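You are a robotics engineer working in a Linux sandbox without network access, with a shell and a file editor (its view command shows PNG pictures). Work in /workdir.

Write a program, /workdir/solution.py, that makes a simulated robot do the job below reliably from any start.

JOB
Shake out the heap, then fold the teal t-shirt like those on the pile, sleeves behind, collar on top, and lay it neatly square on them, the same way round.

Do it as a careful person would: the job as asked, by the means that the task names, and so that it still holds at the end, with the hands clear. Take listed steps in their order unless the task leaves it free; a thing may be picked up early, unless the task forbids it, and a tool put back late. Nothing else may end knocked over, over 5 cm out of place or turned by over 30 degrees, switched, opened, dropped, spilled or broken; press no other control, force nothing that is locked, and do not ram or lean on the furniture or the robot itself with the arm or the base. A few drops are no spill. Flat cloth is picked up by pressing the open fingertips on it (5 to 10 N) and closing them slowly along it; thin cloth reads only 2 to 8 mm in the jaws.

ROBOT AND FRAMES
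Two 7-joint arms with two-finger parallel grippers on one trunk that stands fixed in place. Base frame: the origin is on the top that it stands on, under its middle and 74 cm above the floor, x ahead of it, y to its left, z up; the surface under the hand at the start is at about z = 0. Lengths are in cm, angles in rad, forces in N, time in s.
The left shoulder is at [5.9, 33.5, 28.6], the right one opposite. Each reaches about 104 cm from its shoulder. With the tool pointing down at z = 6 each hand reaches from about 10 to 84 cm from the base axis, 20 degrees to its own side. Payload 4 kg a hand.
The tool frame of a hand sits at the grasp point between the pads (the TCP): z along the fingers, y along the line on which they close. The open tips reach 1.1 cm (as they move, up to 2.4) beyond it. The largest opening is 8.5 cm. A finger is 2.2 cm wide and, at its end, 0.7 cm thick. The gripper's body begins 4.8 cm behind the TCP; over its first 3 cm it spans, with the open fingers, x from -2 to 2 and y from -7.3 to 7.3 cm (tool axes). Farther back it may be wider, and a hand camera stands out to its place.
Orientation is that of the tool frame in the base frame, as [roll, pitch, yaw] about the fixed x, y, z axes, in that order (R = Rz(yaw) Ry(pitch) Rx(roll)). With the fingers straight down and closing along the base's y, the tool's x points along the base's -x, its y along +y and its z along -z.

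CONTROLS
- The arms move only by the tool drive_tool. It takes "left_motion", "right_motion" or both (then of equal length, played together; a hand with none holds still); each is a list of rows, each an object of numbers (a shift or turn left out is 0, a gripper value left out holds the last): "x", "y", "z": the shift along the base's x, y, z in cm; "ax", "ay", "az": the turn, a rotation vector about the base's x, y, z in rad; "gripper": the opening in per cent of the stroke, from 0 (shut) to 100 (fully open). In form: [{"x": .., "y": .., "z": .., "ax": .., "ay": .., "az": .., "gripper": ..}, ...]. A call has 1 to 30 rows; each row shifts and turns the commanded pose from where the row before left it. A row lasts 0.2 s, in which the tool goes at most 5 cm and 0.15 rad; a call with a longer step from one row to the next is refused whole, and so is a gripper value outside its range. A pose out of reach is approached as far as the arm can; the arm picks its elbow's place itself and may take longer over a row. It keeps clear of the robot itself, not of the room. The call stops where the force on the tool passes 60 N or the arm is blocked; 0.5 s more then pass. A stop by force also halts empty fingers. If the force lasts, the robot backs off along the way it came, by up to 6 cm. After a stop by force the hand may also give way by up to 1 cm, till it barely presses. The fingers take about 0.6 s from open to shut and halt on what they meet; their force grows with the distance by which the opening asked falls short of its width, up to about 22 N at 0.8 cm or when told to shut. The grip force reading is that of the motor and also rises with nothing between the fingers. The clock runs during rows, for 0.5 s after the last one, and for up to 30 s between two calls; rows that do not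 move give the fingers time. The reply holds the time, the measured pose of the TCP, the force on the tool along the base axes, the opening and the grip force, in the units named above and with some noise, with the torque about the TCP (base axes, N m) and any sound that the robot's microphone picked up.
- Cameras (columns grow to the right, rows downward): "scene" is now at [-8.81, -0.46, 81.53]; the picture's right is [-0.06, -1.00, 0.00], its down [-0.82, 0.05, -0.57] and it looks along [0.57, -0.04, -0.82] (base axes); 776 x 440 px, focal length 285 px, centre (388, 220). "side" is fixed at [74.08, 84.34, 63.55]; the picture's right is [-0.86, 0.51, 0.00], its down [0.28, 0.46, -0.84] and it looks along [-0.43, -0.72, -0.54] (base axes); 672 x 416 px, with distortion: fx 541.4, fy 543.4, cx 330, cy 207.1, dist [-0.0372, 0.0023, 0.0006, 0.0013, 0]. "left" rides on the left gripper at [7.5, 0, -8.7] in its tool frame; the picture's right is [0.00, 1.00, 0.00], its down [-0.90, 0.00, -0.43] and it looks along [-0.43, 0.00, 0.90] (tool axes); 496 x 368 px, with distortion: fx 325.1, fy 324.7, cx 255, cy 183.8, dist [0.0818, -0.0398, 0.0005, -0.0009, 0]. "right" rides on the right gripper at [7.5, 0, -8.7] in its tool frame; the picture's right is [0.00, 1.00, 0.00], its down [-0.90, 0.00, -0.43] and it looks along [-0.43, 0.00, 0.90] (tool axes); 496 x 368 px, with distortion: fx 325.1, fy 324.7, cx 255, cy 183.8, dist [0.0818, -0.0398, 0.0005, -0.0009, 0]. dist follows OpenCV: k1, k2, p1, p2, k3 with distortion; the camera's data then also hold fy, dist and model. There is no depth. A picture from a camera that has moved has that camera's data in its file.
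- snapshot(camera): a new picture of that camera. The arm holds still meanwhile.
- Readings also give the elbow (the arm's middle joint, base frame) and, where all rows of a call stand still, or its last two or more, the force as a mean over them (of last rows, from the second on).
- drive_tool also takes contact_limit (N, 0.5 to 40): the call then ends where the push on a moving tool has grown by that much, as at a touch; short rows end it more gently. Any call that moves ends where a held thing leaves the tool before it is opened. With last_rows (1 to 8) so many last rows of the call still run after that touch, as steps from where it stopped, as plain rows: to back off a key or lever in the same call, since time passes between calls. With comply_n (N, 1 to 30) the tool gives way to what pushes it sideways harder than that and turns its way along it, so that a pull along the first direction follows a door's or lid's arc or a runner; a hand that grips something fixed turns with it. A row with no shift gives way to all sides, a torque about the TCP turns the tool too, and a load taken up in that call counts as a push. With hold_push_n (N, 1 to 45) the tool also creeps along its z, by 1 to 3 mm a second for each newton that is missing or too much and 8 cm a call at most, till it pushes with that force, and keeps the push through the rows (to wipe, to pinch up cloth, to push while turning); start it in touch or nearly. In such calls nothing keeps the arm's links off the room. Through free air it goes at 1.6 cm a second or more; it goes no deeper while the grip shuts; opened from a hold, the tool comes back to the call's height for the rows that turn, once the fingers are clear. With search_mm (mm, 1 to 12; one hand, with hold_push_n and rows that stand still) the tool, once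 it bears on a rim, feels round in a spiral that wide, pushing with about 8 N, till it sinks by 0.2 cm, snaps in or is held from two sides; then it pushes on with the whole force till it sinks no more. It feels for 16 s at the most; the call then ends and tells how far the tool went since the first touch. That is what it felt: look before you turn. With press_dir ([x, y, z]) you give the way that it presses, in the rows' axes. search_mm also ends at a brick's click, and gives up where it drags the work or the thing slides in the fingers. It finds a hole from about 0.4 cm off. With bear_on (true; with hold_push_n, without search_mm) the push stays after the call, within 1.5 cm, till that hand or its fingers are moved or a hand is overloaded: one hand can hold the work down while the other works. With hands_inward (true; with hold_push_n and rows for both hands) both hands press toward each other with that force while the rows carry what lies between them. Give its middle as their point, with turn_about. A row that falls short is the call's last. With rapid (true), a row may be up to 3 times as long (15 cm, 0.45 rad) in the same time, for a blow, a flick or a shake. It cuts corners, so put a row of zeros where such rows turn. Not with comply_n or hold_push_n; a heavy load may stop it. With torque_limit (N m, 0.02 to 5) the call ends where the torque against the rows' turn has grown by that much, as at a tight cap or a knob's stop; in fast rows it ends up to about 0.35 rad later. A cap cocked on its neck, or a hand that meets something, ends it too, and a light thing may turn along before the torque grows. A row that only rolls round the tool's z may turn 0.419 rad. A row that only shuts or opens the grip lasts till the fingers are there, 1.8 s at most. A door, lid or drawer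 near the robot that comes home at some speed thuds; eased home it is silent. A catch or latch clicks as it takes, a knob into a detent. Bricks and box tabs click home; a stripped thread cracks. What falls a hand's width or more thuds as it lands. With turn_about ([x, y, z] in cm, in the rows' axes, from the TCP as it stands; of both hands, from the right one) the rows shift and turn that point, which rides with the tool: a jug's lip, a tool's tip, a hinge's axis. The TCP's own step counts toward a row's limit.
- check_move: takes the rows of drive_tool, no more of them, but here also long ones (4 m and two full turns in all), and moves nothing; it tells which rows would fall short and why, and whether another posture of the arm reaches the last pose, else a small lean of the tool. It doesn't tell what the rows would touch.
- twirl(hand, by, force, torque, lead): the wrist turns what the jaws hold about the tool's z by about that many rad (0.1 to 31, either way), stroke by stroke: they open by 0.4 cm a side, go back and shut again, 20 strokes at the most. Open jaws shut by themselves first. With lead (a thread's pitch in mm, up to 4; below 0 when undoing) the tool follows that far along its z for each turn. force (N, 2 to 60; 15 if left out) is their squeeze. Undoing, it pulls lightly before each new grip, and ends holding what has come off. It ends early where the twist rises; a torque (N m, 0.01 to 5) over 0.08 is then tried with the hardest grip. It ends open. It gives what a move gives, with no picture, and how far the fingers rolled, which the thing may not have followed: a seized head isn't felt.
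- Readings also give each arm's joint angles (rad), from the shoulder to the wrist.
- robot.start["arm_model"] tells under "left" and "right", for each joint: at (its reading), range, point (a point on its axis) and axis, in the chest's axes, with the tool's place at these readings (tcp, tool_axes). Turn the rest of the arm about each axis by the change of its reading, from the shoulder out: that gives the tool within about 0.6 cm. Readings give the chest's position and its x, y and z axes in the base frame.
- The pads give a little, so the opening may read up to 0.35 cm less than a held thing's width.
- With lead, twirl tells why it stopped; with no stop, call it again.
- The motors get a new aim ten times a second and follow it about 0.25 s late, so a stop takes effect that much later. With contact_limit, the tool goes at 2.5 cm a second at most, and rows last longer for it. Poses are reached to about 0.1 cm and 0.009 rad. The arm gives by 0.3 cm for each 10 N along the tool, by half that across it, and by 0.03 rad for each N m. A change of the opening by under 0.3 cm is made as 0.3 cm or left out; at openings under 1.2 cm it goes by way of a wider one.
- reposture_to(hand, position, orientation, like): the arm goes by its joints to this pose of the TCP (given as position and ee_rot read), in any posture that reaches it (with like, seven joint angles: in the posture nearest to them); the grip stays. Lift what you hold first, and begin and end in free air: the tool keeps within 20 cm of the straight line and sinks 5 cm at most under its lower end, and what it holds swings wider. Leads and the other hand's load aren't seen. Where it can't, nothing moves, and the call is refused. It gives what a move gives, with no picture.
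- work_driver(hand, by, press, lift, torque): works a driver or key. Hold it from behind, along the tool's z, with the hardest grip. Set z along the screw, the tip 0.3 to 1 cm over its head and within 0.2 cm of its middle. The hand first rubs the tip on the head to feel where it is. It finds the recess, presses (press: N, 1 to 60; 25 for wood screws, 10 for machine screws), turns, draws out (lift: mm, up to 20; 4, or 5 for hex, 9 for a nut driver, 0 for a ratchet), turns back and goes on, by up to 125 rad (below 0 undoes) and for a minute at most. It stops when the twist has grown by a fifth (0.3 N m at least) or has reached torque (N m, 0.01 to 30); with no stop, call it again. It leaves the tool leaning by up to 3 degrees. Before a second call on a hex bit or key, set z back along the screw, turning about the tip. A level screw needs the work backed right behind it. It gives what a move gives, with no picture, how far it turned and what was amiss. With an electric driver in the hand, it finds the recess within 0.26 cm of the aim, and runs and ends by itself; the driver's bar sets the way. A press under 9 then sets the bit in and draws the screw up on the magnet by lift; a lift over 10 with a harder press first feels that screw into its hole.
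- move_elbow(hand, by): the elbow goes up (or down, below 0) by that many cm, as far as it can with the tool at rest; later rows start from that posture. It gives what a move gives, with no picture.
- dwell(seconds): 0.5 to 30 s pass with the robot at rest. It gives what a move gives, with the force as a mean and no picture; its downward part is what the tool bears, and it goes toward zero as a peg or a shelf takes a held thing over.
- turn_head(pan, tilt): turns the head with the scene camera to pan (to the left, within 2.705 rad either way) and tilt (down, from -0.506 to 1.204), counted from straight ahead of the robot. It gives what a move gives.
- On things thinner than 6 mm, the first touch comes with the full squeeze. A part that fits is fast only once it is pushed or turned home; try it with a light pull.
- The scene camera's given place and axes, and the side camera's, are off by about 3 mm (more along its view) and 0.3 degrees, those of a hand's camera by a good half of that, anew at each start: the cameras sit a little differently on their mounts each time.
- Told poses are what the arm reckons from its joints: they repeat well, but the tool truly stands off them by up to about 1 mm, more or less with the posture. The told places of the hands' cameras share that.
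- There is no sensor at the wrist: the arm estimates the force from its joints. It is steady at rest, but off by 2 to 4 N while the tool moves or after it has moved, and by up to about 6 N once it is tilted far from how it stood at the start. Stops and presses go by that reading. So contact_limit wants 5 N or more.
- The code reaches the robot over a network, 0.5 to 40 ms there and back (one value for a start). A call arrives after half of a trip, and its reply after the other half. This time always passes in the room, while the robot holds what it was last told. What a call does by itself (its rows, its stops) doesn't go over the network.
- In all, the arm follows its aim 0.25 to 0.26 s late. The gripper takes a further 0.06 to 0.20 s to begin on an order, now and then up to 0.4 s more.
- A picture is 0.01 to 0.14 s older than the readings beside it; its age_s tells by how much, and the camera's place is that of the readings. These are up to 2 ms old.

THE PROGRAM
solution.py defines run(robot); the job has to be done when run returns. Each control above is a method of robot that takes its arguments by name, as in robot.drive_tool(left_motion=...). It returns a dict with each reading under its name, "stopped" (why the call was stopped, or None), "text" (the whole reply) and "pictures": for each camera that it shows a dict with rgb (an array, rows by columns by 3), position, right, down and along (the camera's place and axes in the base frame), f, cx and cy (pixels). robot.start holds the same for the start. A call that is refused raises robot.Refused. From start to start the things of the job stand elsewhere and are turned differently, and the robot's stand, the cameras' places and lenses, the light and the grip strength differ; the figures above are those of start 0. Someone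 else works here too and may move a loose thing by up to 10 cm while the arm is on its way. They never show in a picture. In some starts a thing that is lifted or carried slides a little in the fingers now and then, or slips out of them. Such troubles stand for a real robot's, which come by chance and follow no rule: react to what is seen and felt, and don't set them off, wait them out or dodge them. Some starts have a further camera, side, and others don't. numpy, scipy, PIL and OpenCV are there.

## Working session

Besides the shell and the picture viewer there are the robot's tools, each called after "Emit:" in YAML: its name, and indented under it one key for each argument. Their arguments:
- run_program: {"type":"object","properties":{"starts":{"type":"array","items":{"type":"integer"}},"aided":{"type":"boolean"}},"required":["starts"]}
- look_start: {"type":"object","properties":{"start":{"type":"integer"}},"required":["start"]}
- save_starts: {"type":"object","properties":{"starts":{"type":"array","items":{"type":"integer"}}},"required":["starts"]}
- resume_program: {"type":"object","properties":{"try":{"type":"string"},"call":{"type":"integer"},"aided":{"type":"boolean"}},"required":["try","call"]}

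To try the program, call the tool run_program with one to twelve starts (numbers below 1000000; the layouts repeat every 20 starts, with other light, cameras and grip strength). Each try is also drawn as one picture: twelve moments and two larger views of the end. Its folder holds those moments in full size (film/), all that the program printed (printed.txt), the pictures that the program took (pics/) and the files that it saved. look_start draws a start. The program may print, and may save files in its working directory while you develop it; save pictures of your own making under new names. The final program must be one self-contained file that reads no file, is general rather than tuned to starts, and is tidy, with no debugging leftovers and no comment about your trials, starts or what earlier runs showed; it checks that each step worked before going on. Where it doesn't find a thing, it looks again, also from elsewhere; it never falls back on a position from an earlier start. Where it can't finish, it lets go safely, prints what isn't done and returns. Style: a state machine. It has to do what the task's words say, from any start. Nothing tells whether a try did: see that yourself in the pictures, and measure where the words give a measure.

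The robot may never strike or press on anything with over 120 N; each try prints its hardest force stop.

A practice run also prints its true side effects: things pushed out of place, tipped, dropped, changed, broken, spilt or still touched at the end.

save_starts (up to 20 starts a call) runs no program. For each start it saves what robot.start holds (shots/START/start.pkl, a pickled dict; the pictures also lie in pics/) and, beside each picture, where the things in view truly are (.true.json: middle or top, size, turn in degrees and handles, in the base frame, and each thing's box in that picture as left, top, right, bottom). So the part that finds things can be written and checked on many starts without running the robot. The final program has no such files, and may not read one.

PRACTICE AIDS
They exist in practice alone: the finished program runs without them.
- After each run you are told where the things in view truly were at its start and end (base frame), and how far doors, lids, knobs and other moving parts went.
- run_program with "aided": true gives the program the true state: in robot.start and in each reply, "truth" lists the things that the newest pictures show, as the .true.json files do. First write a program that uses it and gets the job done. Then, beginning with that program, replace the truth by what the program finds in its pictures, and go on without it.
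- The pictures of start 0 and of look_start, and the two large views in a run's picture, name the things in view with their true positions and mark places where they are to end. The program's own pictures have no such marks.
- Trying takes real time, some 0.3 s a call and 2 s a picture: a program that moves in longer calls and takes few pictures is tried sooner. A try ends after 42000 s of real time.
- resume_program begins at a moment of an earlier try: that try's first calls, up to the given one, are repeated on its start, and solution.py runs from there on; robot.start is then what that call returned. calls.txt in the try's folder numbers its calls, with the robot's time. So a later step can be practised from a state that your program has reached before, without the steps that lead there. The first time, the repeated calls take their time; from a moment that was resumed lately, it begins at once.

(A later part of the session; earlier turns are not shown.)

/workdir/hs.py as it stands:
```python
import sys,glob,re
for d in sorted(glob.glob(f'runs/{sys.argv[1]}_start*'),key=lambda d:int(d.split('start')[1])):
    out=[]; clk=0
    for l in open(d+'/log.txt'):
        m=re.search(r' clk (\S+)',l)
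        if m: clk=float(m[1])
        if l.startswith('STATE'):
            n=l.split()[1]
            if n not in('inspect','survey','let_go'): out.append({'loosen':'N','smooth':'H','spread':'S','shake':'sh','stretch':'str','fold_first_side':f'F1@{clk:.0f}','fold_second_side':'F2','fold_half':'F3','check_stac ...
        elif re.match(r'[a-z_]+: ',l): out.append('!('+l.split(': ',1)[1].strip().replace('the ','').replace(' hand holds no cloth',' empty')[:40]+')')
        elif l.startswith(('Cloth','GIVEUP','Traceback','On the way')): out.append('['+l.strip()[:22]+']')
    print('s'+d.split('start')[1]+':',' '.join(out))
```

Emit:
run_program:
  starts: [42,43,44,45,46,48,54,55,56,57,58,59]
  aided: true

```text
start 42: the program ran to its end; ended at 497 s after 305 calls; force stops 0; side effects: none; picture: runs/022_start42/film.png
truly, at the start (base frame, cm): teal t-shirt middle [35.9, 5.6, 3.5], its own corners (two of the hem, then the upper outer ends) [[30.0, 0.2, 0.2], [34.0, 6.8, 0.1], [44.1, -0.2, 0.1], [26.5, 6.4, 0.4]], the middle of its top edge [46.1, 8.3, 0.2], 17% lying open; folded teal t-shirt middle [29.0, 41.2, 3.9], turned -122.0 degrees; folded teal t-shirt middle [29.9, 40.7, 1.8], turned -124.0 degrees; shirt board middle [28.5, 41.1, 0.4], turned -123.0 degrees
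truly, at the end (base frame, cm): teal t-shirt middle [28.1, 40.8, 6.1], its own corners (two of the hem, then the upper outer ends) [[38.5, 39.3, 5.5], [29.4, 27.6, 4.1], [30.7, 39.4, 5.4], [33.9, 37.1, 6.1]], the middle of its top edge [39.3, 33.8, 4.2], 30% lying open; folded teal t-shirt middle [29.0, 41.2, 3.9], turned -122.0 degrees; folded teal t-shirt middle [29.9, 40.7, 1.8], turned -124.0 degrees; shirt board middle [28.5, 41.1, 0.4], turned -123.0 degrees

start 43: the program ran to its end; ended at 352 s after 232 calls; force stops 0; side effects: none; picture: runs/022_start43/film.png
truly, at the start (base frame, cm): teal t-shirt middle [34.5, 4.4, 3.7], its own corners (two of the hem, then the upper outer ends) [[28.8, 8.3, 0.2], [34.1, 7.3, 0.2], [43.0, -2.7, 0.1], [29.0, 0.9, 0.5]], the middle of its top edge [36.6, 1.4, 5.7], 17% lying open; folded teal t-shirt middle [29.0, 39.8, 3.9], turned -142.0 degrees; folded teal t-shirt middle [28.7, 38.7, 1.8], turned -143.0 degrees; shirt board middle [28.5, 39.9, 0.4], turned -142.0 degrees
truly, at the end (base frame, cm): teal t-shirt middle [28.4, 40.1, 6.0], its own corners (two of the hem, then the upper outer ends) [[41.5, 37.0, 5.4], [26.5, 28.2, 5.6], [28.9, 37.5, 5.4], [27.9, 33.9, 7.3]], the middle of its top edge [37.4, 30.3, 4.0], 32% lying open; folded teal t-shirt middle [28.7, 38.7, 1.8], turned -143.0 degrees; shirt board middle [28.5, 39.9, 0.4], turned -142.0 degrees

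start 44: the program ran to its end; ended at 311 s after 203 calls; force stops 0; side effects: none; picture: runs/022_start44/film.png
truly, at the start (base frame, cm): teal t-shirt middle [37.6, 4.1, 3.7], its own corners (two of the hem, then the upper outer ends) [[43.3, 0.2, 0.2], [38.0, 1.2, 0.2], [29.2, 11.2, 0.1], [43.1, 7.6, 0.5]], the middle of its top edge [35.5, 7.1, 5.7], 16% lying open; folded teal t-shirt middle [31.2, 39.4, 3.9], turned -123.0 degrees; folded teal t-shirt middle [32.1, 38.9, 1.8], turned -124.0 degrees; shirt board middle [30.7, 39.3, 0.4], turned -124.0 degrees
truly, at the end (base frame, cm): teal t-shirt middle [31.2, 39.9, 6.1], its own corners (two of the hem, then the upper outer ends) [[43.8, 38.9, 5.7], [35.2, 27.0, 5.8], [34.6, 39.8, 5.5], [37.3, 38.5, 5.8]], the middle of its top edge [41.8, 33.1, 4.7], 30% lying open; folded teal t-shirt middle [31.2, 39.4, 3.9], turned -123.0 degrees; folded teal t-shirt middle [32.1, 38.9, 1.8], turned -124.0 degrees; shirt board middle [30.7, 39.3, 0.4], turned -124.0 degrees

start 45: the program ran to its end; ended at 221 s after 148 calls; force stops 0; side effects: none; picture: runs/022_start45/film.png
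truly, at the start (base frame, cm): teal t-shirt middle [37.6, 4.1, 3.7], its own corners (two of the hem, then the upper outer ends) [[43.3, 0.2, 0.2], [38.0, 1.2, 0.2], [29.2, 11.2, 0.1], [43.1, 7.6, 0.5]], the middle of its top edge [35.5, 7.1, 5.7], 16% lying open; folded teal t-shirt middle [27.7, 41.2, 3.9], turned -131.0 degrees; folded teal t-shirt middle [28.4, 40.4, 1.8], turned -132.0 degrees; shirt board middle [27.2, 41.2, 0.4], turned -132.0 degrees
truly, at the end (base frame, cm): teal t-shirt middle [26.5, 41.9, 6.2], its own corners (two of the hem, then the upper outer ends) [[37.6, 38.5, 5.9], [30.2, 30.4, 5.5], [27.2, 39.0, 6.0], [34.4, 42.3, 6.5]], the middle of its top edge [36.9, 34.7, 5.1], 27% lying open; folded teal t-shirt middle [27.7, 41.2, 3.9], turned -131.0 degrees; folded teal t-shirt middle [28.4, 40.4, 1.8], turned -132.0 degrees; shirt board middle [27.2, 41.2, 0.4], turned -132.0 degrees

start 46: the program ran to its end; ended at 517 s after 349 calls; force stops 0; side effects: none; picture: runs/022_start46/film.png
truly, at the start (base frame, cm): teal t-shirt middle [17.1, -15.0, 3.5], its own corners (two of the hem, then the upper outer ends) [[22.4, -21.0, 0.2], [15.8, -16.9, 0.1], [22.8, -6.8, 0.1], [16.2, -24.4, 0.4]], the middle of its top edge [14.3, -4.8, 0.2], 17% lying open; folded teal t-shirt middle [51.5, -11.0, 3.9], turned 154.0 degrees; folded teal t-shirt middle [51.0, -11.8, 1.8], turned 152.0 degrees; shirt board middle [51.3, -10.5, 0.4], turned 153.0 degrees
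truly, at the end (base frame, cm): teal t-shirt middle [37.3, 14.0, 0.3], its own corners (two of the hem, then the upper outer ends) [[32.8, -15.0, 0.6], [7.7, 8.6, 0.9], [29.7, 39.8, 1.3], [64.3, 5.3, 0.7]], the middle of its top edge [49.7, 27.1, -4.6], 90% lying open; folded teal t-shirt middle [53.5, -12.5, 3.9], turned 153.0 degrees; folded teal t-shirt middle [52.6, -12.8, 1.8], turned 152.0 degrees

start 48: the program ran to its end; ended at 393 s after 258 calls; force stops 0; side effects: none; picture: runs/022_start48/film.png
truly, at the start (base frame, cm): teal t-shirt middle [36.2, 2.9, 3.5], its own corners (two of the hem, then the upper outer ends) [[42.2, 8.3, 0.2], [38.1, 1.6, 0.1], [28.0, 8.7, 0.1], [45.6, 2.1, 0.4]], the middle of its top edge [26.0, 0.2, 0.2], 17% lying open; folded teal t-shirt middle [27.7, 41.4, 3.9], turned -126.0 degrees; folded teal t-shirt middle [28.7, 40.9, 1.8], turned -127.0 degrees; shirt board middle [27.2, 41.3, 0.4], turned -126.0 degrees
truly, at the end (base frame, cm): teal t-shirt middle [27.1, 41.2, 6.0], its own corners (two of the hem, then the upper outer ends) [[38.5, 41.2, 5.5], [30.1, 29.1, 5.4], [29.7, 38.9, 6.3], [35.1, 39.7, 5.7]], the middle of its top edge [38.2, 34.1, 4.1], 31% lying open; folded teal t-shirt middle [27.7, 41.4, 3.9], turned -126.0 degrees; folded teal t-shirt middle [28.7, 40.9, 1.8], turned -127.0 degrees; shirt board middle [27.2, 41.3, 0.4], turned -126.0 degrees

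start 54: the program ran to its end; ended at 324 s after 216 calls; force stops 0; side effects: none; picture: runs/022_start54/film.png
truly, at the start (base frame, cm): teal t-shirt middle [35.9, 5.6, 3.5], its own corners (two of the hem, then the upper outer ends) [[30.0, 0.2, 0.2], [34.0, 6.9, 0.1], [44.1, -0.2, 0.1], [26.5, 6.5, 0.4]], the middle of its top edge [46.1, 8.3, 0.2], 17% lying open; folded teal t-shirt middle [31.4, 40.4, 3.9], turned -138.0 degrees; folded teal t-shirt middle [31.4, 39.4, 1.8], turned -139.0 degrees; shirt board middle [31.0, 40.4, 0.4], turned -138.0 degrees
truly, at the end (base frame, cm): teal t-shirt middle [30.6, 40.5, 6.0], its own corners (two of the hem, then the upper outer ends) [[41.3, 36.2, 6.0], [31.3, 27.0, 5.5], [34.5, 39.0, 5.6], [39.2, 41.3, 6.5]], the middle of its top edge [38.9, 30.8, 4.9], 29% lying open; folded teal t-shirt middle [31.4, 40.4, 3.9], turned -138.0 degrees; folded teal t-shirt middle [31.4, 39.4, 1.8], turned -139.0 degrees; shirt board middle [31.0, 40.4, 0.4], turned -138.0 degrees

start 55: the program ran to its end; ended at 242 s after 149 calls; force stops 0; side effects: none; picture: runs/022_start55/film.png
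truly, at the start (base frame, cm): teal t-shirt middle [37.6, 4.1, 3.7], its own corners (two of the hem, then the upper outer ends) [[43.3, 0.2, 0.2], [38.0, 1.2, 0.2], [29.2, 11.2, 0.1], [43.1, 7.6, 0.5]], the middle of its top edge [35.5, 7.1, 5.7], 16% lying open; folded teal t-shirt middle [29.8, 41.3, 3.9], turned -142.0 degrees; folded teal t-shirt middle [29.5, 40.1, 1.8], turned -144.0 degrees; shirt board middle [29.4, 41.3, 0.4], turned -143.0 degrees
truly, at the end (base frame, cm): teal t-shirt middle [29.1, 41.1, 6.2], its own corners (two of the hem, then the upper outer ends) [[39.0, 38.5, 5.7], [28.7, 29.6, 5.6], [33.9, 38.7, 5.6], [35.3, 37.4, 5.3]], the middle of its top edge [37.4, 30.9, 4.1], 30% lying open; folded teal t-shirt middle [29.8, 41.3, 3.9], turned -142.0 degrees; folded teal t-shirt middle [29.5, 40.1, 1.8], turned -144.0 degrees; shirt board middle [29.4, 41.3, 0.4], turned -143.0 degrees

start 56: the program ran to its end; ended at 287 s after 191 calls; force stops 0; side effects: none; picture: runs/022_start56/film.png
truly, at the start (base frame, cm): teal t-shirt middle [35.9, 5.6, 3.5], its own corners (two of the hem, then the upper outer ends) [[30.0, 0.2, 0.2], [34.0, 6.9, 0.1], [44.1, -0.2, 0.1], [26.5, 6.5, 0.4]], the middle of its top edge [46.1, 8.3, 0.2], 17% lying open; folded teal t-shirt middle [33.3, 36.3, 3.9], turned -126.0 degrees; folded teal t-shirt middle [34.2, 35.8, 1.8], turned -127.0 degrees; shirt board middle [32.8, 36.2, 0.4], turned -127.0 degrees
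truly, at the end (base frame, cm): teal t-shirt middle [32.3, 37.0, 6.1], its own corners (two of the hem, then the upper outer ends) [[45.9, 34.7, 6.0], [35.4, 22.0, 5.6], [36.3, 38.7, 5.8], [33.4, 32.5, 7.1]], the middle of its top edge [41.4, 29.3, 5.4], 29% lying open; folded teal t-shirt middle [33.3, 36.3, 3.9], turned -126.0 degrees; folded teal t-shirt middle [34.2, 35.8, 1.8], turned -127.0 degrees; shirt board middle [32.8, 36.2, 0.4], turned -127.0 degrees

start 57: the program ran to its end; ended at 244 s after 153 calls; force stops 0; side effects: none; picture: runs/022_start57/film.png
truly, at the start (base frame, cm): teal t-shirt middle [37.6, 4.1, 3.7], its own corners (two of the hem, then the upper outer ends) [[43.3, 0.2, 0.2], [38.0, 1.2, 0.2], [29.2, 11.2, 0.1], [43.1, 7.6, 0.5]], the middle of its top edge [35.5, 7.0, 5.7], 16% lying open; folded teal t-shirt middle [27.1, 42.9, 3.9], turned -136.0 degrees; folded teal t-shirt middle [27.2, 42.1, 1.8], turned -137.0 degrees; shirt board middle [26.6, 42.8, 0.4], turned -136.0 degrees
truly, at the end (base frame, cm): teal t-shirt middle [25.9, 43.7, 6.2], its own corners (two of the hem, then the upper outer ends) [[37.5, 42.5, 6.6], [26.5, 30.7, 5.4], [31.7, 42.5, 5.8], [34.6, 44.6, 7.2]], the middle of its top edge [34.3, 33.6, 5.1], 29% lying open; folded teal t-shirt middle [27.1, 42.9, 3.9], turned -136.0 degrees; folded teal t-shirt middle [27.2, 42.1, 1.8], turned -137.0 degrees; shirt board middle [26.6, 42.8, 0.4], turned -136.0 degrees

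start 58: the program ran to its end; ended at 414 s after 255 calls; force stops 0; side effects: none; picture: runs/022_start58/film.png
truly, at the start (base frame, cm): teal t-shirt middle [34.5, 4.4, 3.7], its own corners (two of the hem, then the upper outer ends) [[28.8, 8.3, 0.2], [34.1, 7.3, 0.2], [43.0, -2.7, 0.1], [29.0, 0.9, 0.5]], the middle of its top edge [36.6, 1.4, 5.7], 17% lying open; folded teal t-shirt middle [29.1, 40.5, 3.9], turned -134.0 degrees; folded teal t-shirt middle [29.4, 39.8, 1.8], turned -135.0 degrees; shirt board middle [28.6, 40.5, 0.4], turned -134.0 degrees
truly, at the end (base frame, cm): teal t-shirt middle [28.2, 40.3, 6.2], its own corners (two of the hem, then the upper outer ends) [[39.7, 38.5, 5.1], [25.5, 27.0, 3.5], [26.9, 32.6, 5.5], [28.7, 33.3, 7.0]], the middle of its top edge [38.6, 31.4, 4.9], 30% lying open; folded teal t-shirt middle [29.1, 40.5, 3.9], turned -134.0 degrees; folded teal t-shirt middle [29.4, 39.8, 1.8], turned -135.0 degrees; shirt board middle [28.6, 40.5, 0.4], turned -134.0 degrees

start 59: the program ran to its end; ended at 322 s after 194 calls; force stops 0; side effects: none; picture: runs/022_start59/film.png
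truly, at the start (base frame, cm): teal t-shirt middle [35.9, 5.6, 3.5], its own corners (two of the hem, then the upper outer ends) [[30.0, 0.2, 0.2], [34.0, 6.9, 0.1], [44.1, -0.2, 0.1], [26.5, 6.5, 0.4]], the middle of its top edge [46.1, 8.3, 0.2], 17% lying open; folded teal t-shirt middle [29.8, 38.7, 3.9], turned -127.0 degrees; folded teal t-shirt middle [30.7, 38.2, 1.8], turned -128.0 degrees; shirt board middle [29.3, 38.6, 0.4], turned -128.0 degrees
truly, at the end (base frame, cm): teal t-shirt middle [28.1, 39.7, 6.3], its own corners (two of the hem, then the upper outer ends) [[36.7, 38.7, 5.8], [33.6, 30.1, 5.4], [29.8, 38.1, 5.5], [34.8, 37.2, 7.2]], the middle of its top edge [37.1, 28.8, 4.4], 28% lying open; folded teal t-shirt middle [29.2, 39.3, 3.9], turned -129.0 degrees; folded teal t-shirt middle [30.4, 38.5, 1.8], turned -129.0 degrees; shirt board middle [29.3, 38.6, 0.4], turned -128.0 degrees
```

```bash
cd /workdir && python3 hs.py 022 && python3 cs.py 022 all 6 6
```

```text
s42: sh sh sh str sh str S sh str H F1@357 F2 F3 !(left empty) F3 stack CHECK@490
s43: sh sh sh str N S H F1@245 F2 F3 stack CHECK@344
s44: sh str H S H F1@201 F2 F3 stack CHECK@304
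s45: sh str H F1@120 F2 F3 stack CHECK@215
s46: sh sh str sh str !(an arm fell short of its goal) sh str !(left empty) str sh str S H [GIVEUP real time]
s48: sh sh str sh str N S H F1@286 F2 F3 stack CHECK@386
s54: sh sh str N S H F1@218 F2 F3 stack CHECK@316
s55: sh str H F1@126 F2 F3 stack CHECK@235
s56: sh sh str S H F1@184 F2 F3 stack CHECK@279
s57: sh str H F1@127 F2 F3 stack CHECK@234 !(pile is not where it seemed to be) CHECK@238
s58: sh sh str sh sh str S N F1@294 F2 F3 stack CHECK@403 !(shirt does not lie square on pile) CHECK@408
s59: sh sh str N H F1@200 F2 F3 stack CHECK@309
13
```

View /workdir/v/a.png

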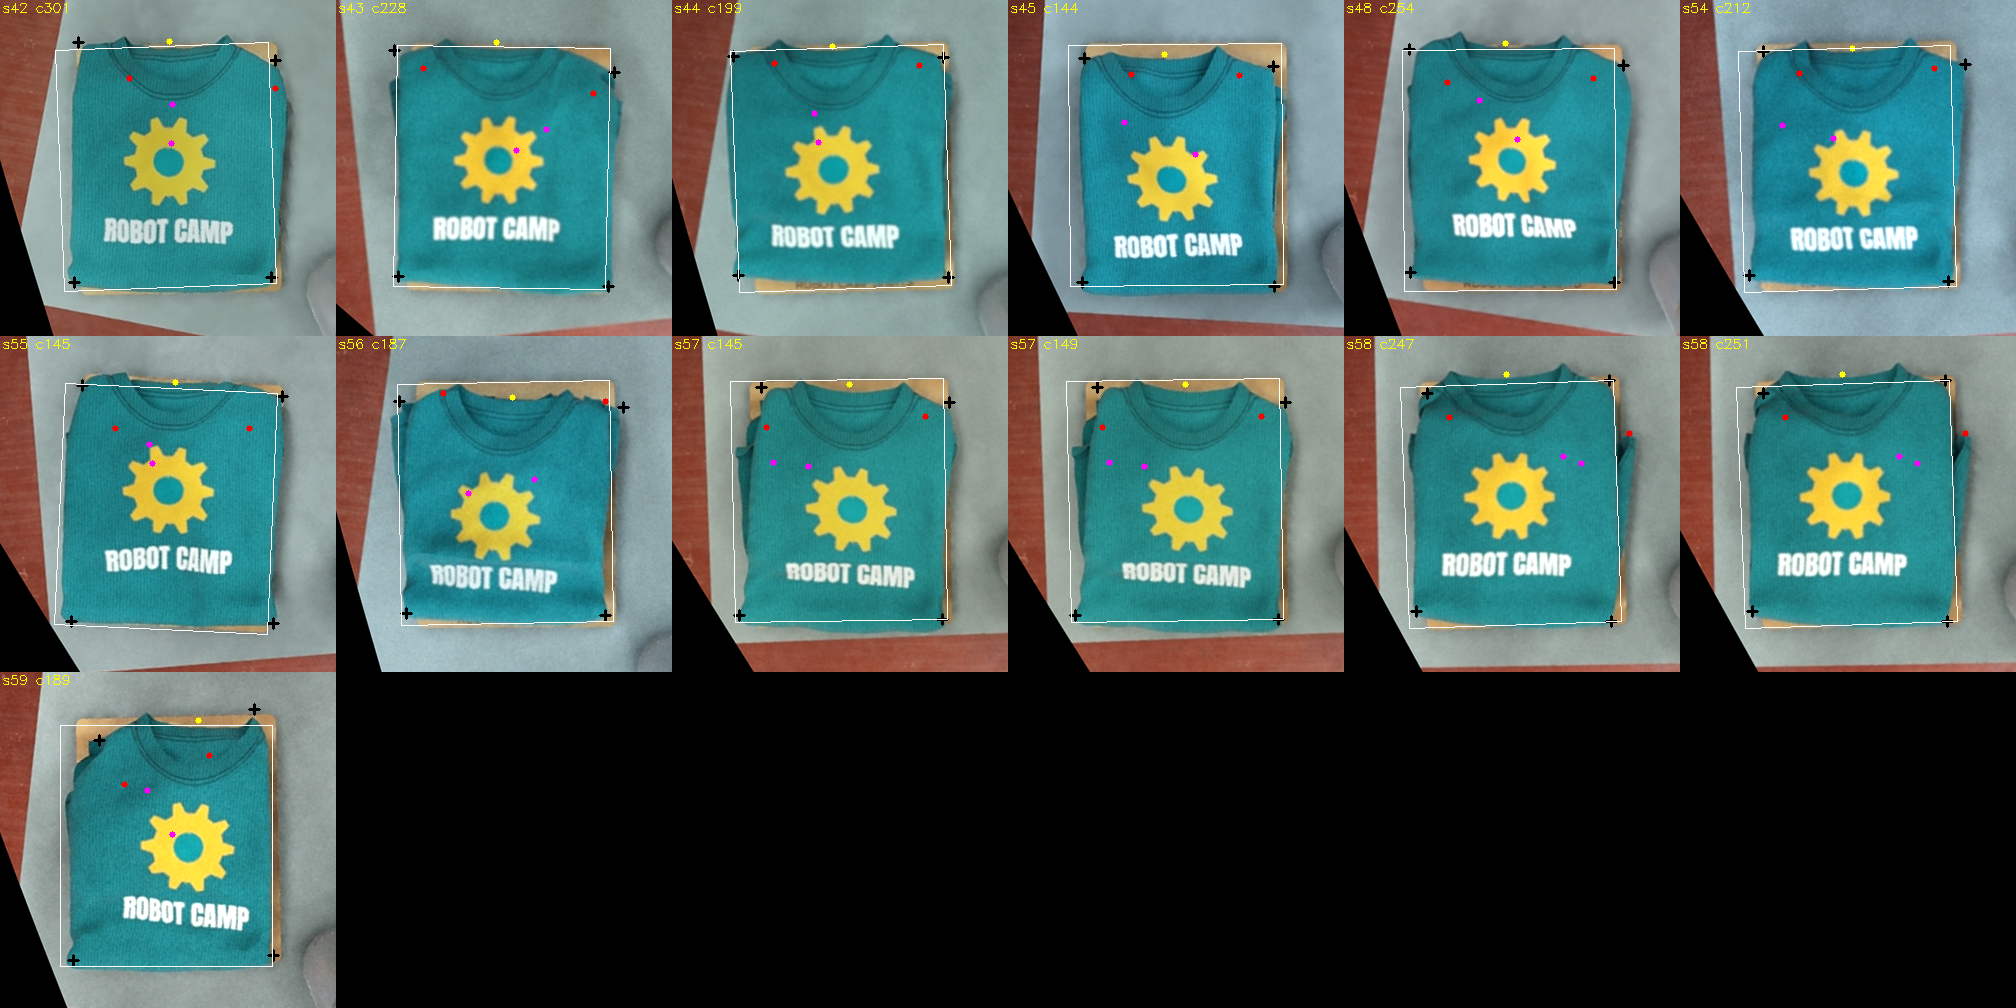

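```bash
cd /workdir && cat cs.py; for s in 42 43 44 45 48 54 55 56 57 58 59; do echo -n "s$s "; grep -h "matches\|stacking" runs/022_start$s/log.txt | sed 's/ T {.*//' | tr '\n' ' ' | cut -c1-420; echo; done
```

```text
import sys,glob,pickle,re
from vis import *
# cs.py batch starts scale ncols [pile]: first check_stack picture (and the bare pile) in pile axes, with true corners
rows=[]; sc=float(sys.argv[3])
ds=sorted(glob.glob(f'runs/{sys.argv[1]}_start*'),key=lambda d:int(d.split('start')[1]))
for d in ds:
    i=d.split('start')[1]
    if sys.argv[2]!='all' and i not in sys.argv[2].split(','): continue
    st=None; pile=None; pics=[]; k=0
    for l in open(d+'/log.txt'):
        if l.startswith('STATE'): st=l.split()[1]; k=0
        m=re.match(r'  pile \[(\S+), (\S+)\] collar (\S+) \[(\S+), (\S+)\] top (\S+)',l)
        if m and pile is None: pile=[float(x) for x in m.groups()]
        m=re.match(r'  (\d+) snap (left|right)',l)
        if m and (st=='check_stack' or st=='survey' and len(sys.argv)>5):
            k+=1
            if k==1: pics.append((st,m[1],m[2]))
    if not any(p[0]=='check_stack' for p in pics): continue
    for st,n,h in pics:
        a=pickle.load(open(f'{d}/snap_{int(n):03d}_{h}.pkl','rb')); c=a['pictures'][h]; T=a['T']
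        mid=np.array(pile[:2]); ang=np.radians(pile[2]); z=6.6 if st=='check_stack' else 4.4; R=17
        S=int(56*sc); V,U=np.meshgrid(np.linspace(R,-R,S),np.linspace(R,-R,S),indexing='ij'); e=np.array([np.cos(ang),np.sin(ang)]); f=np.array([-e[1],e[0]])
        P=mid+V[...,None]*e+U[...,None]*f; u,v=project(c,np.concatenate([P,np.full((S,S,1),z)],-1))
        im=cv2.remap(c['rgb'],u.astype(np.float32),v.astype(np.float32),cv2.INTER_CUBIC); im=np.clip(im*(140/max(np.median(im[S//4:3*S//4,S//4:3*S//4,1]),70)),0,255).astype(np.uint8)
        px=lambda p:(int((R-(np.array(p[:2])-mid)@f)/2/R*S),int((R-(np.array(p[:2])-mid)@e)/2/R*S))
        if st=='check_stack' and T:
            for j,p in enumerate(T['own_corners']+[T['neck']]): cv2.circle(im,px(p),3,[(255,0,0),(255,0,0),(255,0,255),(255,0,255),(255,255,0)][j],-1)
            for p in T.get('corners',[]): cv2.drawMarker(im,px(p),(0,0,0),cv2.MARKER_CROSS,10,2)
        for t in a.get('truth',[]):
            if t['name'].startswith('folded') and t['centre'][2]>3:
                y=np.radians(t['yaw']); A=np.array([[np.cos(y),np.sin(y)],[-np.sin(y),np.cos(y)]])
                cv2.polylines(im,[np.array([px(q) for q in t['centre'][:2]+np.array([[1,1],[1,-1],[-1,-1],[-1,1]])*np.array(t['size'][:2])/2@A])],True,(255,255,255),1)
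        cv2.putText(im,f"s{i} c{n}",(2,12),0,0.45,(255,255,0),1); rows.append(im)
save('v/a.png',sheet(rows,int(sys.argv[4]))); print(len(rows))
s42   stacking 1.2 fold [18.9, 19.4] end 20.1 fill 99.2 size [21.4, 24.1]   matches True edges [[1.6, 1.3], [0.8, 1.5], [1.0, -0.5], [1.4, -0.3]] emblem [3.3, -0.8] 

s43   stacking 1.2 fold [21.6, 21.5] end 19.9 fill 99.1 size [22.0, 23.8]   matches True edges [[1.2, 1.5], [1.4, 1.1], [1.0, 1.3], [1.2, 1.3]] emblem [3.4, -0.3] 

s44   stacking 1.2 fold [21.3, 21.6] end 19.6 fill 99.5 size [21.5, 23.2]   matches True edges [[1.3, 1.3], [1.7, 0.6], [0.1, 1.0], [0.5, 0.9]] emblem [2.3, 0.1] 

s45   stacking 1.2 fold [21.6, 21.7] end 19.7 fill 100.7 size [20.2, 23.1]   matches True edges [[-0.1, 0.5], [1.4, 0.3], [1.2, -0.5], [0.1, -0.8]] emblem [1.6, -0.5] 

s48   stacking 1.2 fold [20.7, 20.8] end 19.6 fill 99.8 size [21.3, 23.3]   matches True edges [[1.2, 2.0], [1.1, 0.7], [-0.0, 1.0], [2.4, -0.4]] emblem [3.4, -0.8] 

s54   stacking 1.2 fold [21.4, 21.8] end 19.7 fill 98.6 size [21.5, 23.4]   matches True edges [[1.9, -1.6], [0.2, 2.1], [1.4, 0.2], [-0.3, 0.4]] emblem [2.1, -1.3] 

s55   stacking 1.2 fold [19.6, 20.8] end 20.3 fill 96.9 size [21.2, 24.6]   matches True edges [[1.6, 0.3], [-0.1, 0.9], [1.9, -1.0], [0.2, 2.2]] emblem [4.1, -1.1] 

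s56   stacking 1.2 fold [22.3, 22.4] end 19.8 fill 97.3 size [20.9, 23.6]   matches True edges [[0.3, 0.6], [0.1, 1.4], [0.9, 0.1], [-0.4, 0.9]] emblem [1.3, 0.1] 

s57   stacking 1.2 fold [21.2, 21.9] end 19.9 fill 97.8 size [20.7, 23.9]   matches True edges [[0.8, 0.7], [1.3, -1.0], [-0.2, 2.0], [2.3, 0.3]] emblem [2.2, -1.9] 

s58   stacking 1.2 fold [20.5, 20.7] end 19.9 fill 95.9 size [20.7, 24.0]   matches False edges [[1.3, 2.2], [1.7, 0.6], [0.3, 0.7], [2.7, -0.9]] emblem [3.5, -0.4]   matches True edges [[2.2, 1.1], [0.7, 1.6], [1.1, -0.2], [1.8, 0.3]] emblem [3.6, -0.4] 

s59   stacking 1.0 fold [20.3, 20.9] end 20.1 fill 97.2 size [20.6, 24.4]   matches True edges [[1.6, 0.3], [1.1, -0.6], [0.4, 0.7], [2.3, -0.2]] emblem [1.9, -2.8] 
```

```bash
cd /workdir && cat fs.py && python3 fs.py 022 42,57,58,59,48 5 fold_first_side,fold_second_side,fold_half,stack 5
```

```text
import sys,glob,pickle,re
from vis import *
# fs.py batch starts scale : overhead hand-camera pictures during folding, one row per start (laid flat, cropped round the shirt)
rows=[]; sc=float(sys.argv[3])
for i in sys.argv[2].split(','):
    d=f'runs/{sys.argv[1]}_start{i}'; st=None; ims=[]; pile=None
    for l in open(d+'/log.txt'):
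        if l.startswith('STATE'): st=l.split()[1]
        m=re.match(r'  pile \[(\S+), (\S+)\] collar (\S+) \S+ \S+ top (\S+)',l)
        if m and pile is None: pile=[float(x) for x in m.groups()]
        m=re.match(r'  (\d+) snap (left|right)',l)
        if m and st in sys.argv[4].split(','):
            a=pickle.load(open(f'{d}/snap_{int(m[1]):03d}_{m[2]}.pkl','rb')); c=a['pictures'][m[2]]
            if c['along'][2]>-0.97: continue
            T=a['T']; K=np.array(T['own_corners']); N=np.array(T['neck'])
            if st=='check_stack': mid=np.array(pile[:2]); ang=np.radians(pile[2]); z=6.5; R=19
            elif st=='stack': mid=np.array(T.get('middle',T.get('centre'))[:2]); ang=np.radians(pile[2]); z=1.2; R=19
            else: mid=(K[:2,:2].mean(0)+N[:2])/2; w=N[:2]-K[:2,:2].mean(0); ang=np.arctan2(w[1],w[0]); z=.6; R=28
            S=int(56*sc); V,U=np.meshgrid(np.linspace(R,-R,S),np.linspace(R,-R,S),indexing='ij'); e=np.array([np.cos(ang),np.sin(ang)]); f=np.array([-e[1],e[0]])
            P=mid+V[...,None]*e+U[...,None]*f; u,v=project(c,np.concatenate([P,np.full((S,S,1),z)],-1))
            im=cv2.remap(c['rgb'],u.astype(np.float32),v.astype(np.float32),cv2.INTER_CUBIC); im=np.clip(im*(140/max(np.median(im[S//3:2*S//3,S//3:2*S//3,1]),70)),0,255).astype(np.uint8)
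            for k,p in enumerate(list(K)+[N]):
                q=p[:2]-mid; cv2.circle(im,(int((R-q@f)/2/R*S),int((R-q@e)/2/R*S)),3,[(255,0,0),(255,0,0),(255,0,255),(255,0,255),(255,255,0)][k],-1)
            if st=='check_stack':
                g=lambda x:int((R+x)/2/R*S); cv2.rectangle(im,(g(-10.4),g(-11.6)),(g(10.4),g(11.6)),(255,255,255),1)
            cv2.putText(im,f"s{i} c{m[1]} {st.replace('fold_','')}",(2,12),0,0.45,(255,255,0),1); ims.append(im)
    rows+=ims
save('v/a.png',sheet(rows,int(sys.argv[5]))); print(len(rows))
21
```

View /workdir/v/a.png

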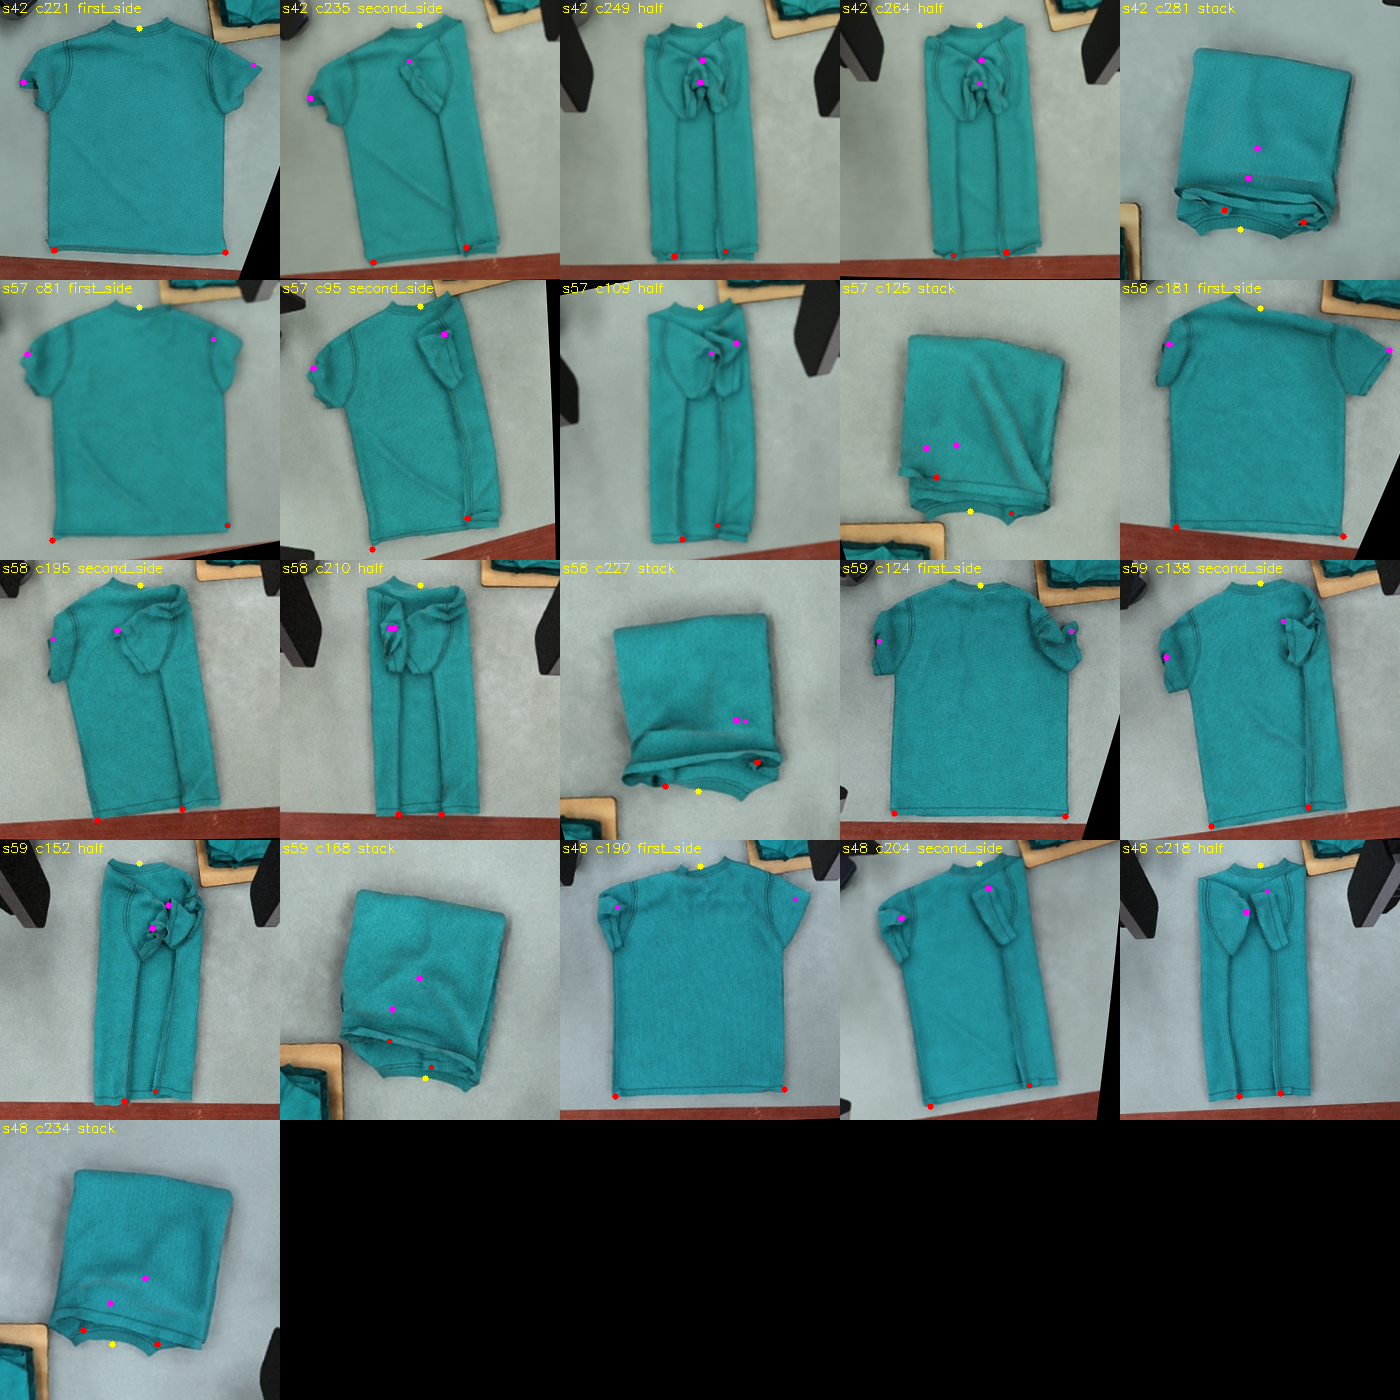

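```bash
cd /workdir && sed -n 1,240p src/c_shirt.py
```

```text
# ---------------------------------------------------------------- the shirt's pattern
# Pattern axes: u across the shirt, v from the hem to the neck. Face down, +u is the wearer's right.

HEM, CUFF, SEAM = np.array([17.0, 0.0]), np.array([27.5, 33.0]), np.array([16.3, 41.8])
HALF_PATTERN = np.array([HEM, [17.0, 26.5], [20.6, 25.2], CUFF, SEAM, [6.5, 45.5], [2.5, 44.0]])
PATTERN = np.r_[HALF_PATTERN, HALF_PATTERN[::-1] * [-1, 1]]
MIDDLE = np.array([0.0, 23.0])
PANEL = np.array([[-12.0, 4.0], [12.0, 4.0], [12.0, 38.0], [-12.0, 38.0]])      # what shows of the folded shirt
TORSO = np.arange(4.0, 21.0, 2.0)                                                # heights below the sleeves
BODY = np.arange(4.0, 40.0, 2.0)                                                 # heights below the shoulders


def on_side(point, side):
    return np.asarray(point, float) * [side, 1]


class Frame:
    """Places of the pattern on the table; many at once where middle and neck have leading axes."""

    def __init__(self, middle, neck):
        self.middle, self.neck = np.asarray(middle, float), np.asarray(neck, float)

    def along(self, vectors):
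        vectors = np.asarray(vectors, float)
        shape = self.neck.shape + (1,) * vectors.ndim
        return turned(vectors, self.neck.reshape(shape) - np.pi / 2)

    def to_table(self, points):
        points = np.asarray(points, float)
        shape = self.neck.shape + (1,) * (points.ndim - 1) + (2,)
        return self.middle.reshape(shape) + self.along(points - MIDDLE)

    def to_pattern(self, points):
        return turned(points - self.middle, np.pi / 2 - self.neck) + MIDDLE

    def tracks(self, local):
        """Poses given in pattern axes, on the table."""
        turn = self.neck.reshape(self.neck.shape + (1,) * (local.ndim - 1)) - np.pi / 2
        return poses(self.to_table(local[..., :2]), local[..., 2], local[..., 3] + turn,
                     self.along(local[..., 4:]))


def mirrored(points, normal, offset):
    return points - 2 * (points @ normal - offset)[..., None] * normal


def folded_pattern(angle, offset):
    """The pattern about its middle, folded once: the part that stays and the flap."""
    normal, points = direction(angle), PATTERN - MIDDLE
    beyond = points @ normal - offset
    parts = ([], [])
    for i, j in zip(range(-1, len(points) - 1), range(len(points))):
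        if (beyond[i] > 0) != (beyond[j] > 0):
            cut = points[i] + (points[j] - points[i]) * beyond[i] / (beyond[i] - beyond[j])
            parts[0].append(cut)
            parts[1].append(cut)
        parts[int(beyond[j] > 0)].append(points[j])
    return np.reshape(parts[0], (-1, 2)), mirrored(np.reshape(parts[1], (-1, 2)), normal, offset)


WINDOW, WINDOW_CELL, RAYS = 160, 0.5, 72


def drawn(polygons):
    """Polygons about the origin, drawn into a square window."""
    window = np.zeros((WINDOW, WINDOW), np.uint8)
    for polygon in polygons:
        if len(polygon) > 2:
            corners = (polygon[:, ::-1] / WINDOW_CELL + WINDOW // 2) * 64
            cv2.fillPoly(window, [corners.astype(np.int32)], 1, shift=6)
    return window


def star(window):
    """A window's centroid, and how far the shape reaches from it along each ray."""
    moments = cv2.moments(window, True)
    centre = np.array([moments["m01"], moments["m10"]]) / moments["m00"]
    steps = np.arange(0, 80.0)
    rays = (centre + direction(np.arange(RAYS) * 2 * np.pi / RAYS)[:, None] * steps[:, None]).astype(np.float32)
    inside = cv2.remap(window, rays[..., 1], rays[..., 0], cv2.INTER_NEAREST)
    return (centre - WINDOW // 2) * WINDOW_CELL, (inside * steps).max(1) * WINDOW_CELL


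class Fit:
    """The pattern, flat or folded once, as it fits an outline."""

    def __init__(self, values, cost, overlap):
        self.frame = Frame(values[:2], values[2] + np.pi / 2)
        self.fold = values[3:]
        self.cost, self.overlap = cost, overlap

    def beyond_fold(self, point):
        return (point - MIDDLE) @ direction(self.fold[0]) - self.fold[1]

    def layers(self):
        return [self.frame.to_table(part + MIDDLE) for part in folded_pattern(*self.fold)]

    def locate(self, point, vectors):
        """Where a point of the pattern lies, and how directions at it run."""
        vectors = np.asarray(vectors, float)
        if self.beyond_fold(point) > 0:
            normal = direction(self.fold[0])
            point = mirrored(point - MIDDLE, normal, self.fold[1]) + MIDDLE
            vectors = mirrored(vectors, normal, 0.0)
        return self.frame.to_table(point), self.frame.along(vectors)

    def cover(self, point):
        """How deep a point of the pattern lies within the other layer."""
        other = self.layers()[int(self.beyond_fold(point) <= 0)]
        if len(other) < 3:
            return -np.inf
        place = self.locate(point, [0, 1])[0]
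        return cv2.pointPolygonTest(other.astype(np.float32), tuple(map(float, place)), True)


class Matcher:
    """Fits the pattern to the shirt's outline."""

    NO_FOLD = (0.0, 99.0)

    def __init__(self):
        self.folds = [self.NO_FOLD]
        for angle in np.radians(np.arange(0, 360, 7.5)):
            reach = ((PATTERN - MIDDLE) @ direction(angle)).max()
            self.folds += [(angle, offset) for offset in np.arange(0, reach - 3, 2.0)]
        centres, stars = zip(*(star(drawn(folded_pattern(*fold))) for fold in self.folds))
        self.centres, self.stars = np.array(centres), np.array(stars)

    def fit(self, mask, seen, flat):
        """Fits to a mask, the best first."""
        origin = PLACES[mask].mean(0)
        places = origin + WINDOW_CELL * (np.moveaxis(np.indices((WINDOW, WINDOW)), 0, -1) - WINDOW // 2)
        depth, known = sample(signed_distance(mask), places), sample(seen | mask, places)
        shape = (depth > -0.2).astype(np.uint8)
        weight = (known * np.minimum(0.5 + np.abs(depth), 3.0)).astype(np.float32)
        centre, reach = star(shape)
        count = 1 if flat else len(self.folds)
        misses = np.stack([np.abs(self.stars[:count] - np.roll(reach, -k)).mean(1) for k in range(RAYS)], 1)

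        def model(values):
            fold = values[3:] if len(values) > 3 else self.NO_FOLD
            return drawn([turned(part, values[2]) + values[:2] for part in folded_pattern(*fold)])

        def cost(values):
            return float(np.vdot(weight, model(values) ^ shape)) * WINDOW_CELL ** 2 / 170

        seeds = []
        for index in np.argsort(misses, axis=None)[:400]:
            which, turn = divmod(index, RAYS)
            turn *= 2 * np.pi / RAYS
            seed = np.r_[centre - turned(self.centres[which], turn), turn, self.folds[which]]
            if len(seeds) < (2 if flat else 10) and all(
                    max(abs(wrap(seed[2] - s[2])), abs(wrap(seed[3] - s[3]))) > 0.4 for s in seeds):
                seeds.append(seed)
        fits = []
        for seed in seeds:
            seed = seed[:3] if flat else seed
            simplex = np.r_[[seed], seed + np.diag([1.5, 1.5, 0.08, 0.1, 1.5][:len(seed)])]
            best = minimize(cost, seed, method="Nelder-Mead",
                            options=dict(initial_simplex=simplex, maxfev=220, xatol=0.01, fatol=0.002))
            ours, theirs = (model(best.x) > 0) & known, shape > 0
            values = np.r_[best.x[:2] + origin, best.x[2:], self.NO_FOLD if flat else ()]
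            fits.append(Fit(values, best.fun, np.sum(ours & theirs) / np.sum(ours | theirs)))
        return sorted(fits, key=lambda fit: fit.cost)


class Shape:
    """The shirt as it lies, in the axes of a frame.

    The frame is first squared up to both sides at the heights, or so that the side +u comes to lie at edge."""

    def __init__(self, mask, frame, heights, edge=None):
        self.mask, self.frame, self.heights = mask, frame, heights
        self.points = frame.to_pattern(PLACES[mask])
        for _ in range(2):
            line = self.sides().mean(0) if edge is None else self.sides()[0] - edge
            slope, offset = np.polyfit(heights - MIDDLE[1], line, 1)
            self.frame = Frame(self.frame.to_table(MIDDLE + [offset, 0]), self.frame.neck - np.clip(slope, -0.2, 0.2))
            self.points = self.frame.to_pattern(PLACES[mask])

    def reach(self, axis, sign, stations):
        """The shirt's last coordinate along an axis, at stations on the other axis."""
        lines = [self.points[np.abs(self.points[:, 1 - axis] - station) < 0.4, axis] for station in stations]
        return np.array([sign * np.max(sign * line) if len(line) else MIDDLE[axis] for line in lines])

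    def sides(self):
        return np.array([self.reach(0, side, self.heights) for side in (1, -1)])

    def widths(self):
        return -np.diff(self.sides(), axis=0)[0]

    def ends(self, across):
        return np.array([self.reach(1, sign, across) for sign in (-1, 1)])

    def sleeve(self, side):
        """The outermost place at which a sleeve can be pinched."""
        inner = on_side(self.frame.to_pattern(PLACES[morph(self.mask, cv2.MORPH_ERODE, 1.0)]), side)
        inner = inner[np.abs(inner[:, 1] - 35.0) < 6.0]
        out = inner[:, 0] - 0.25 * np.abs(inner[:, 1] - 36.0)
        return on_side(inner[out > out.max() - 0.2].mean(0), side)


def creased(view, region):
    """The share of a region that lies in the shade of a crease."""
    light = np.log(view.colour[..., 1:].sum(-1))
    weight = region.astype(np.float32)
    around = cv2.GaussianBlur(light * weight, (0, 0), 2.0 / CELL) / (cv2.GaussianBlur(weight, (0, 0), 2.0 / CELL) + 1e-6)
    return np.mean((cv2.GaussianBlur(light, (0, 0), 0.3 / CELL) - around)[region] < -0.07)


def corner_near(rim, place, outward, radius):
    """The outline's outermost point in a direction near a place, or None where it has no corner."""
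    near = rim[length(rim - place) < radius]
    if not len(near):
        return None
    out = near @ outward
    corner = near[out > out.max() - 0.25].mean(0)
    return corner if length(corner - place) < radius - 0.6 else None


def tip_of(mask, towards):
    """The mask's outermost point in a direction, and the way that it points."""
    rim, points = outline(mask), PLACES[mask]
    out = rim @ towards
    near = rim[(out > out.max() - 0.4) & (length(rim - rim[out.argmax()]) < 3)]
    tip = near.mean(0)
    return tip, unit(tip - points[length(points - tip) < 5].mean(0))


def longest_way(mask):
    """The direction and length of a mask's longest chord."""
    corners = hull(outline(mask))
    chords = (corners[:, None] - corners).reshape(-1, 2)
    chord = chords[length(chords).argmax()]
    return unit(chord), length(chord)
```

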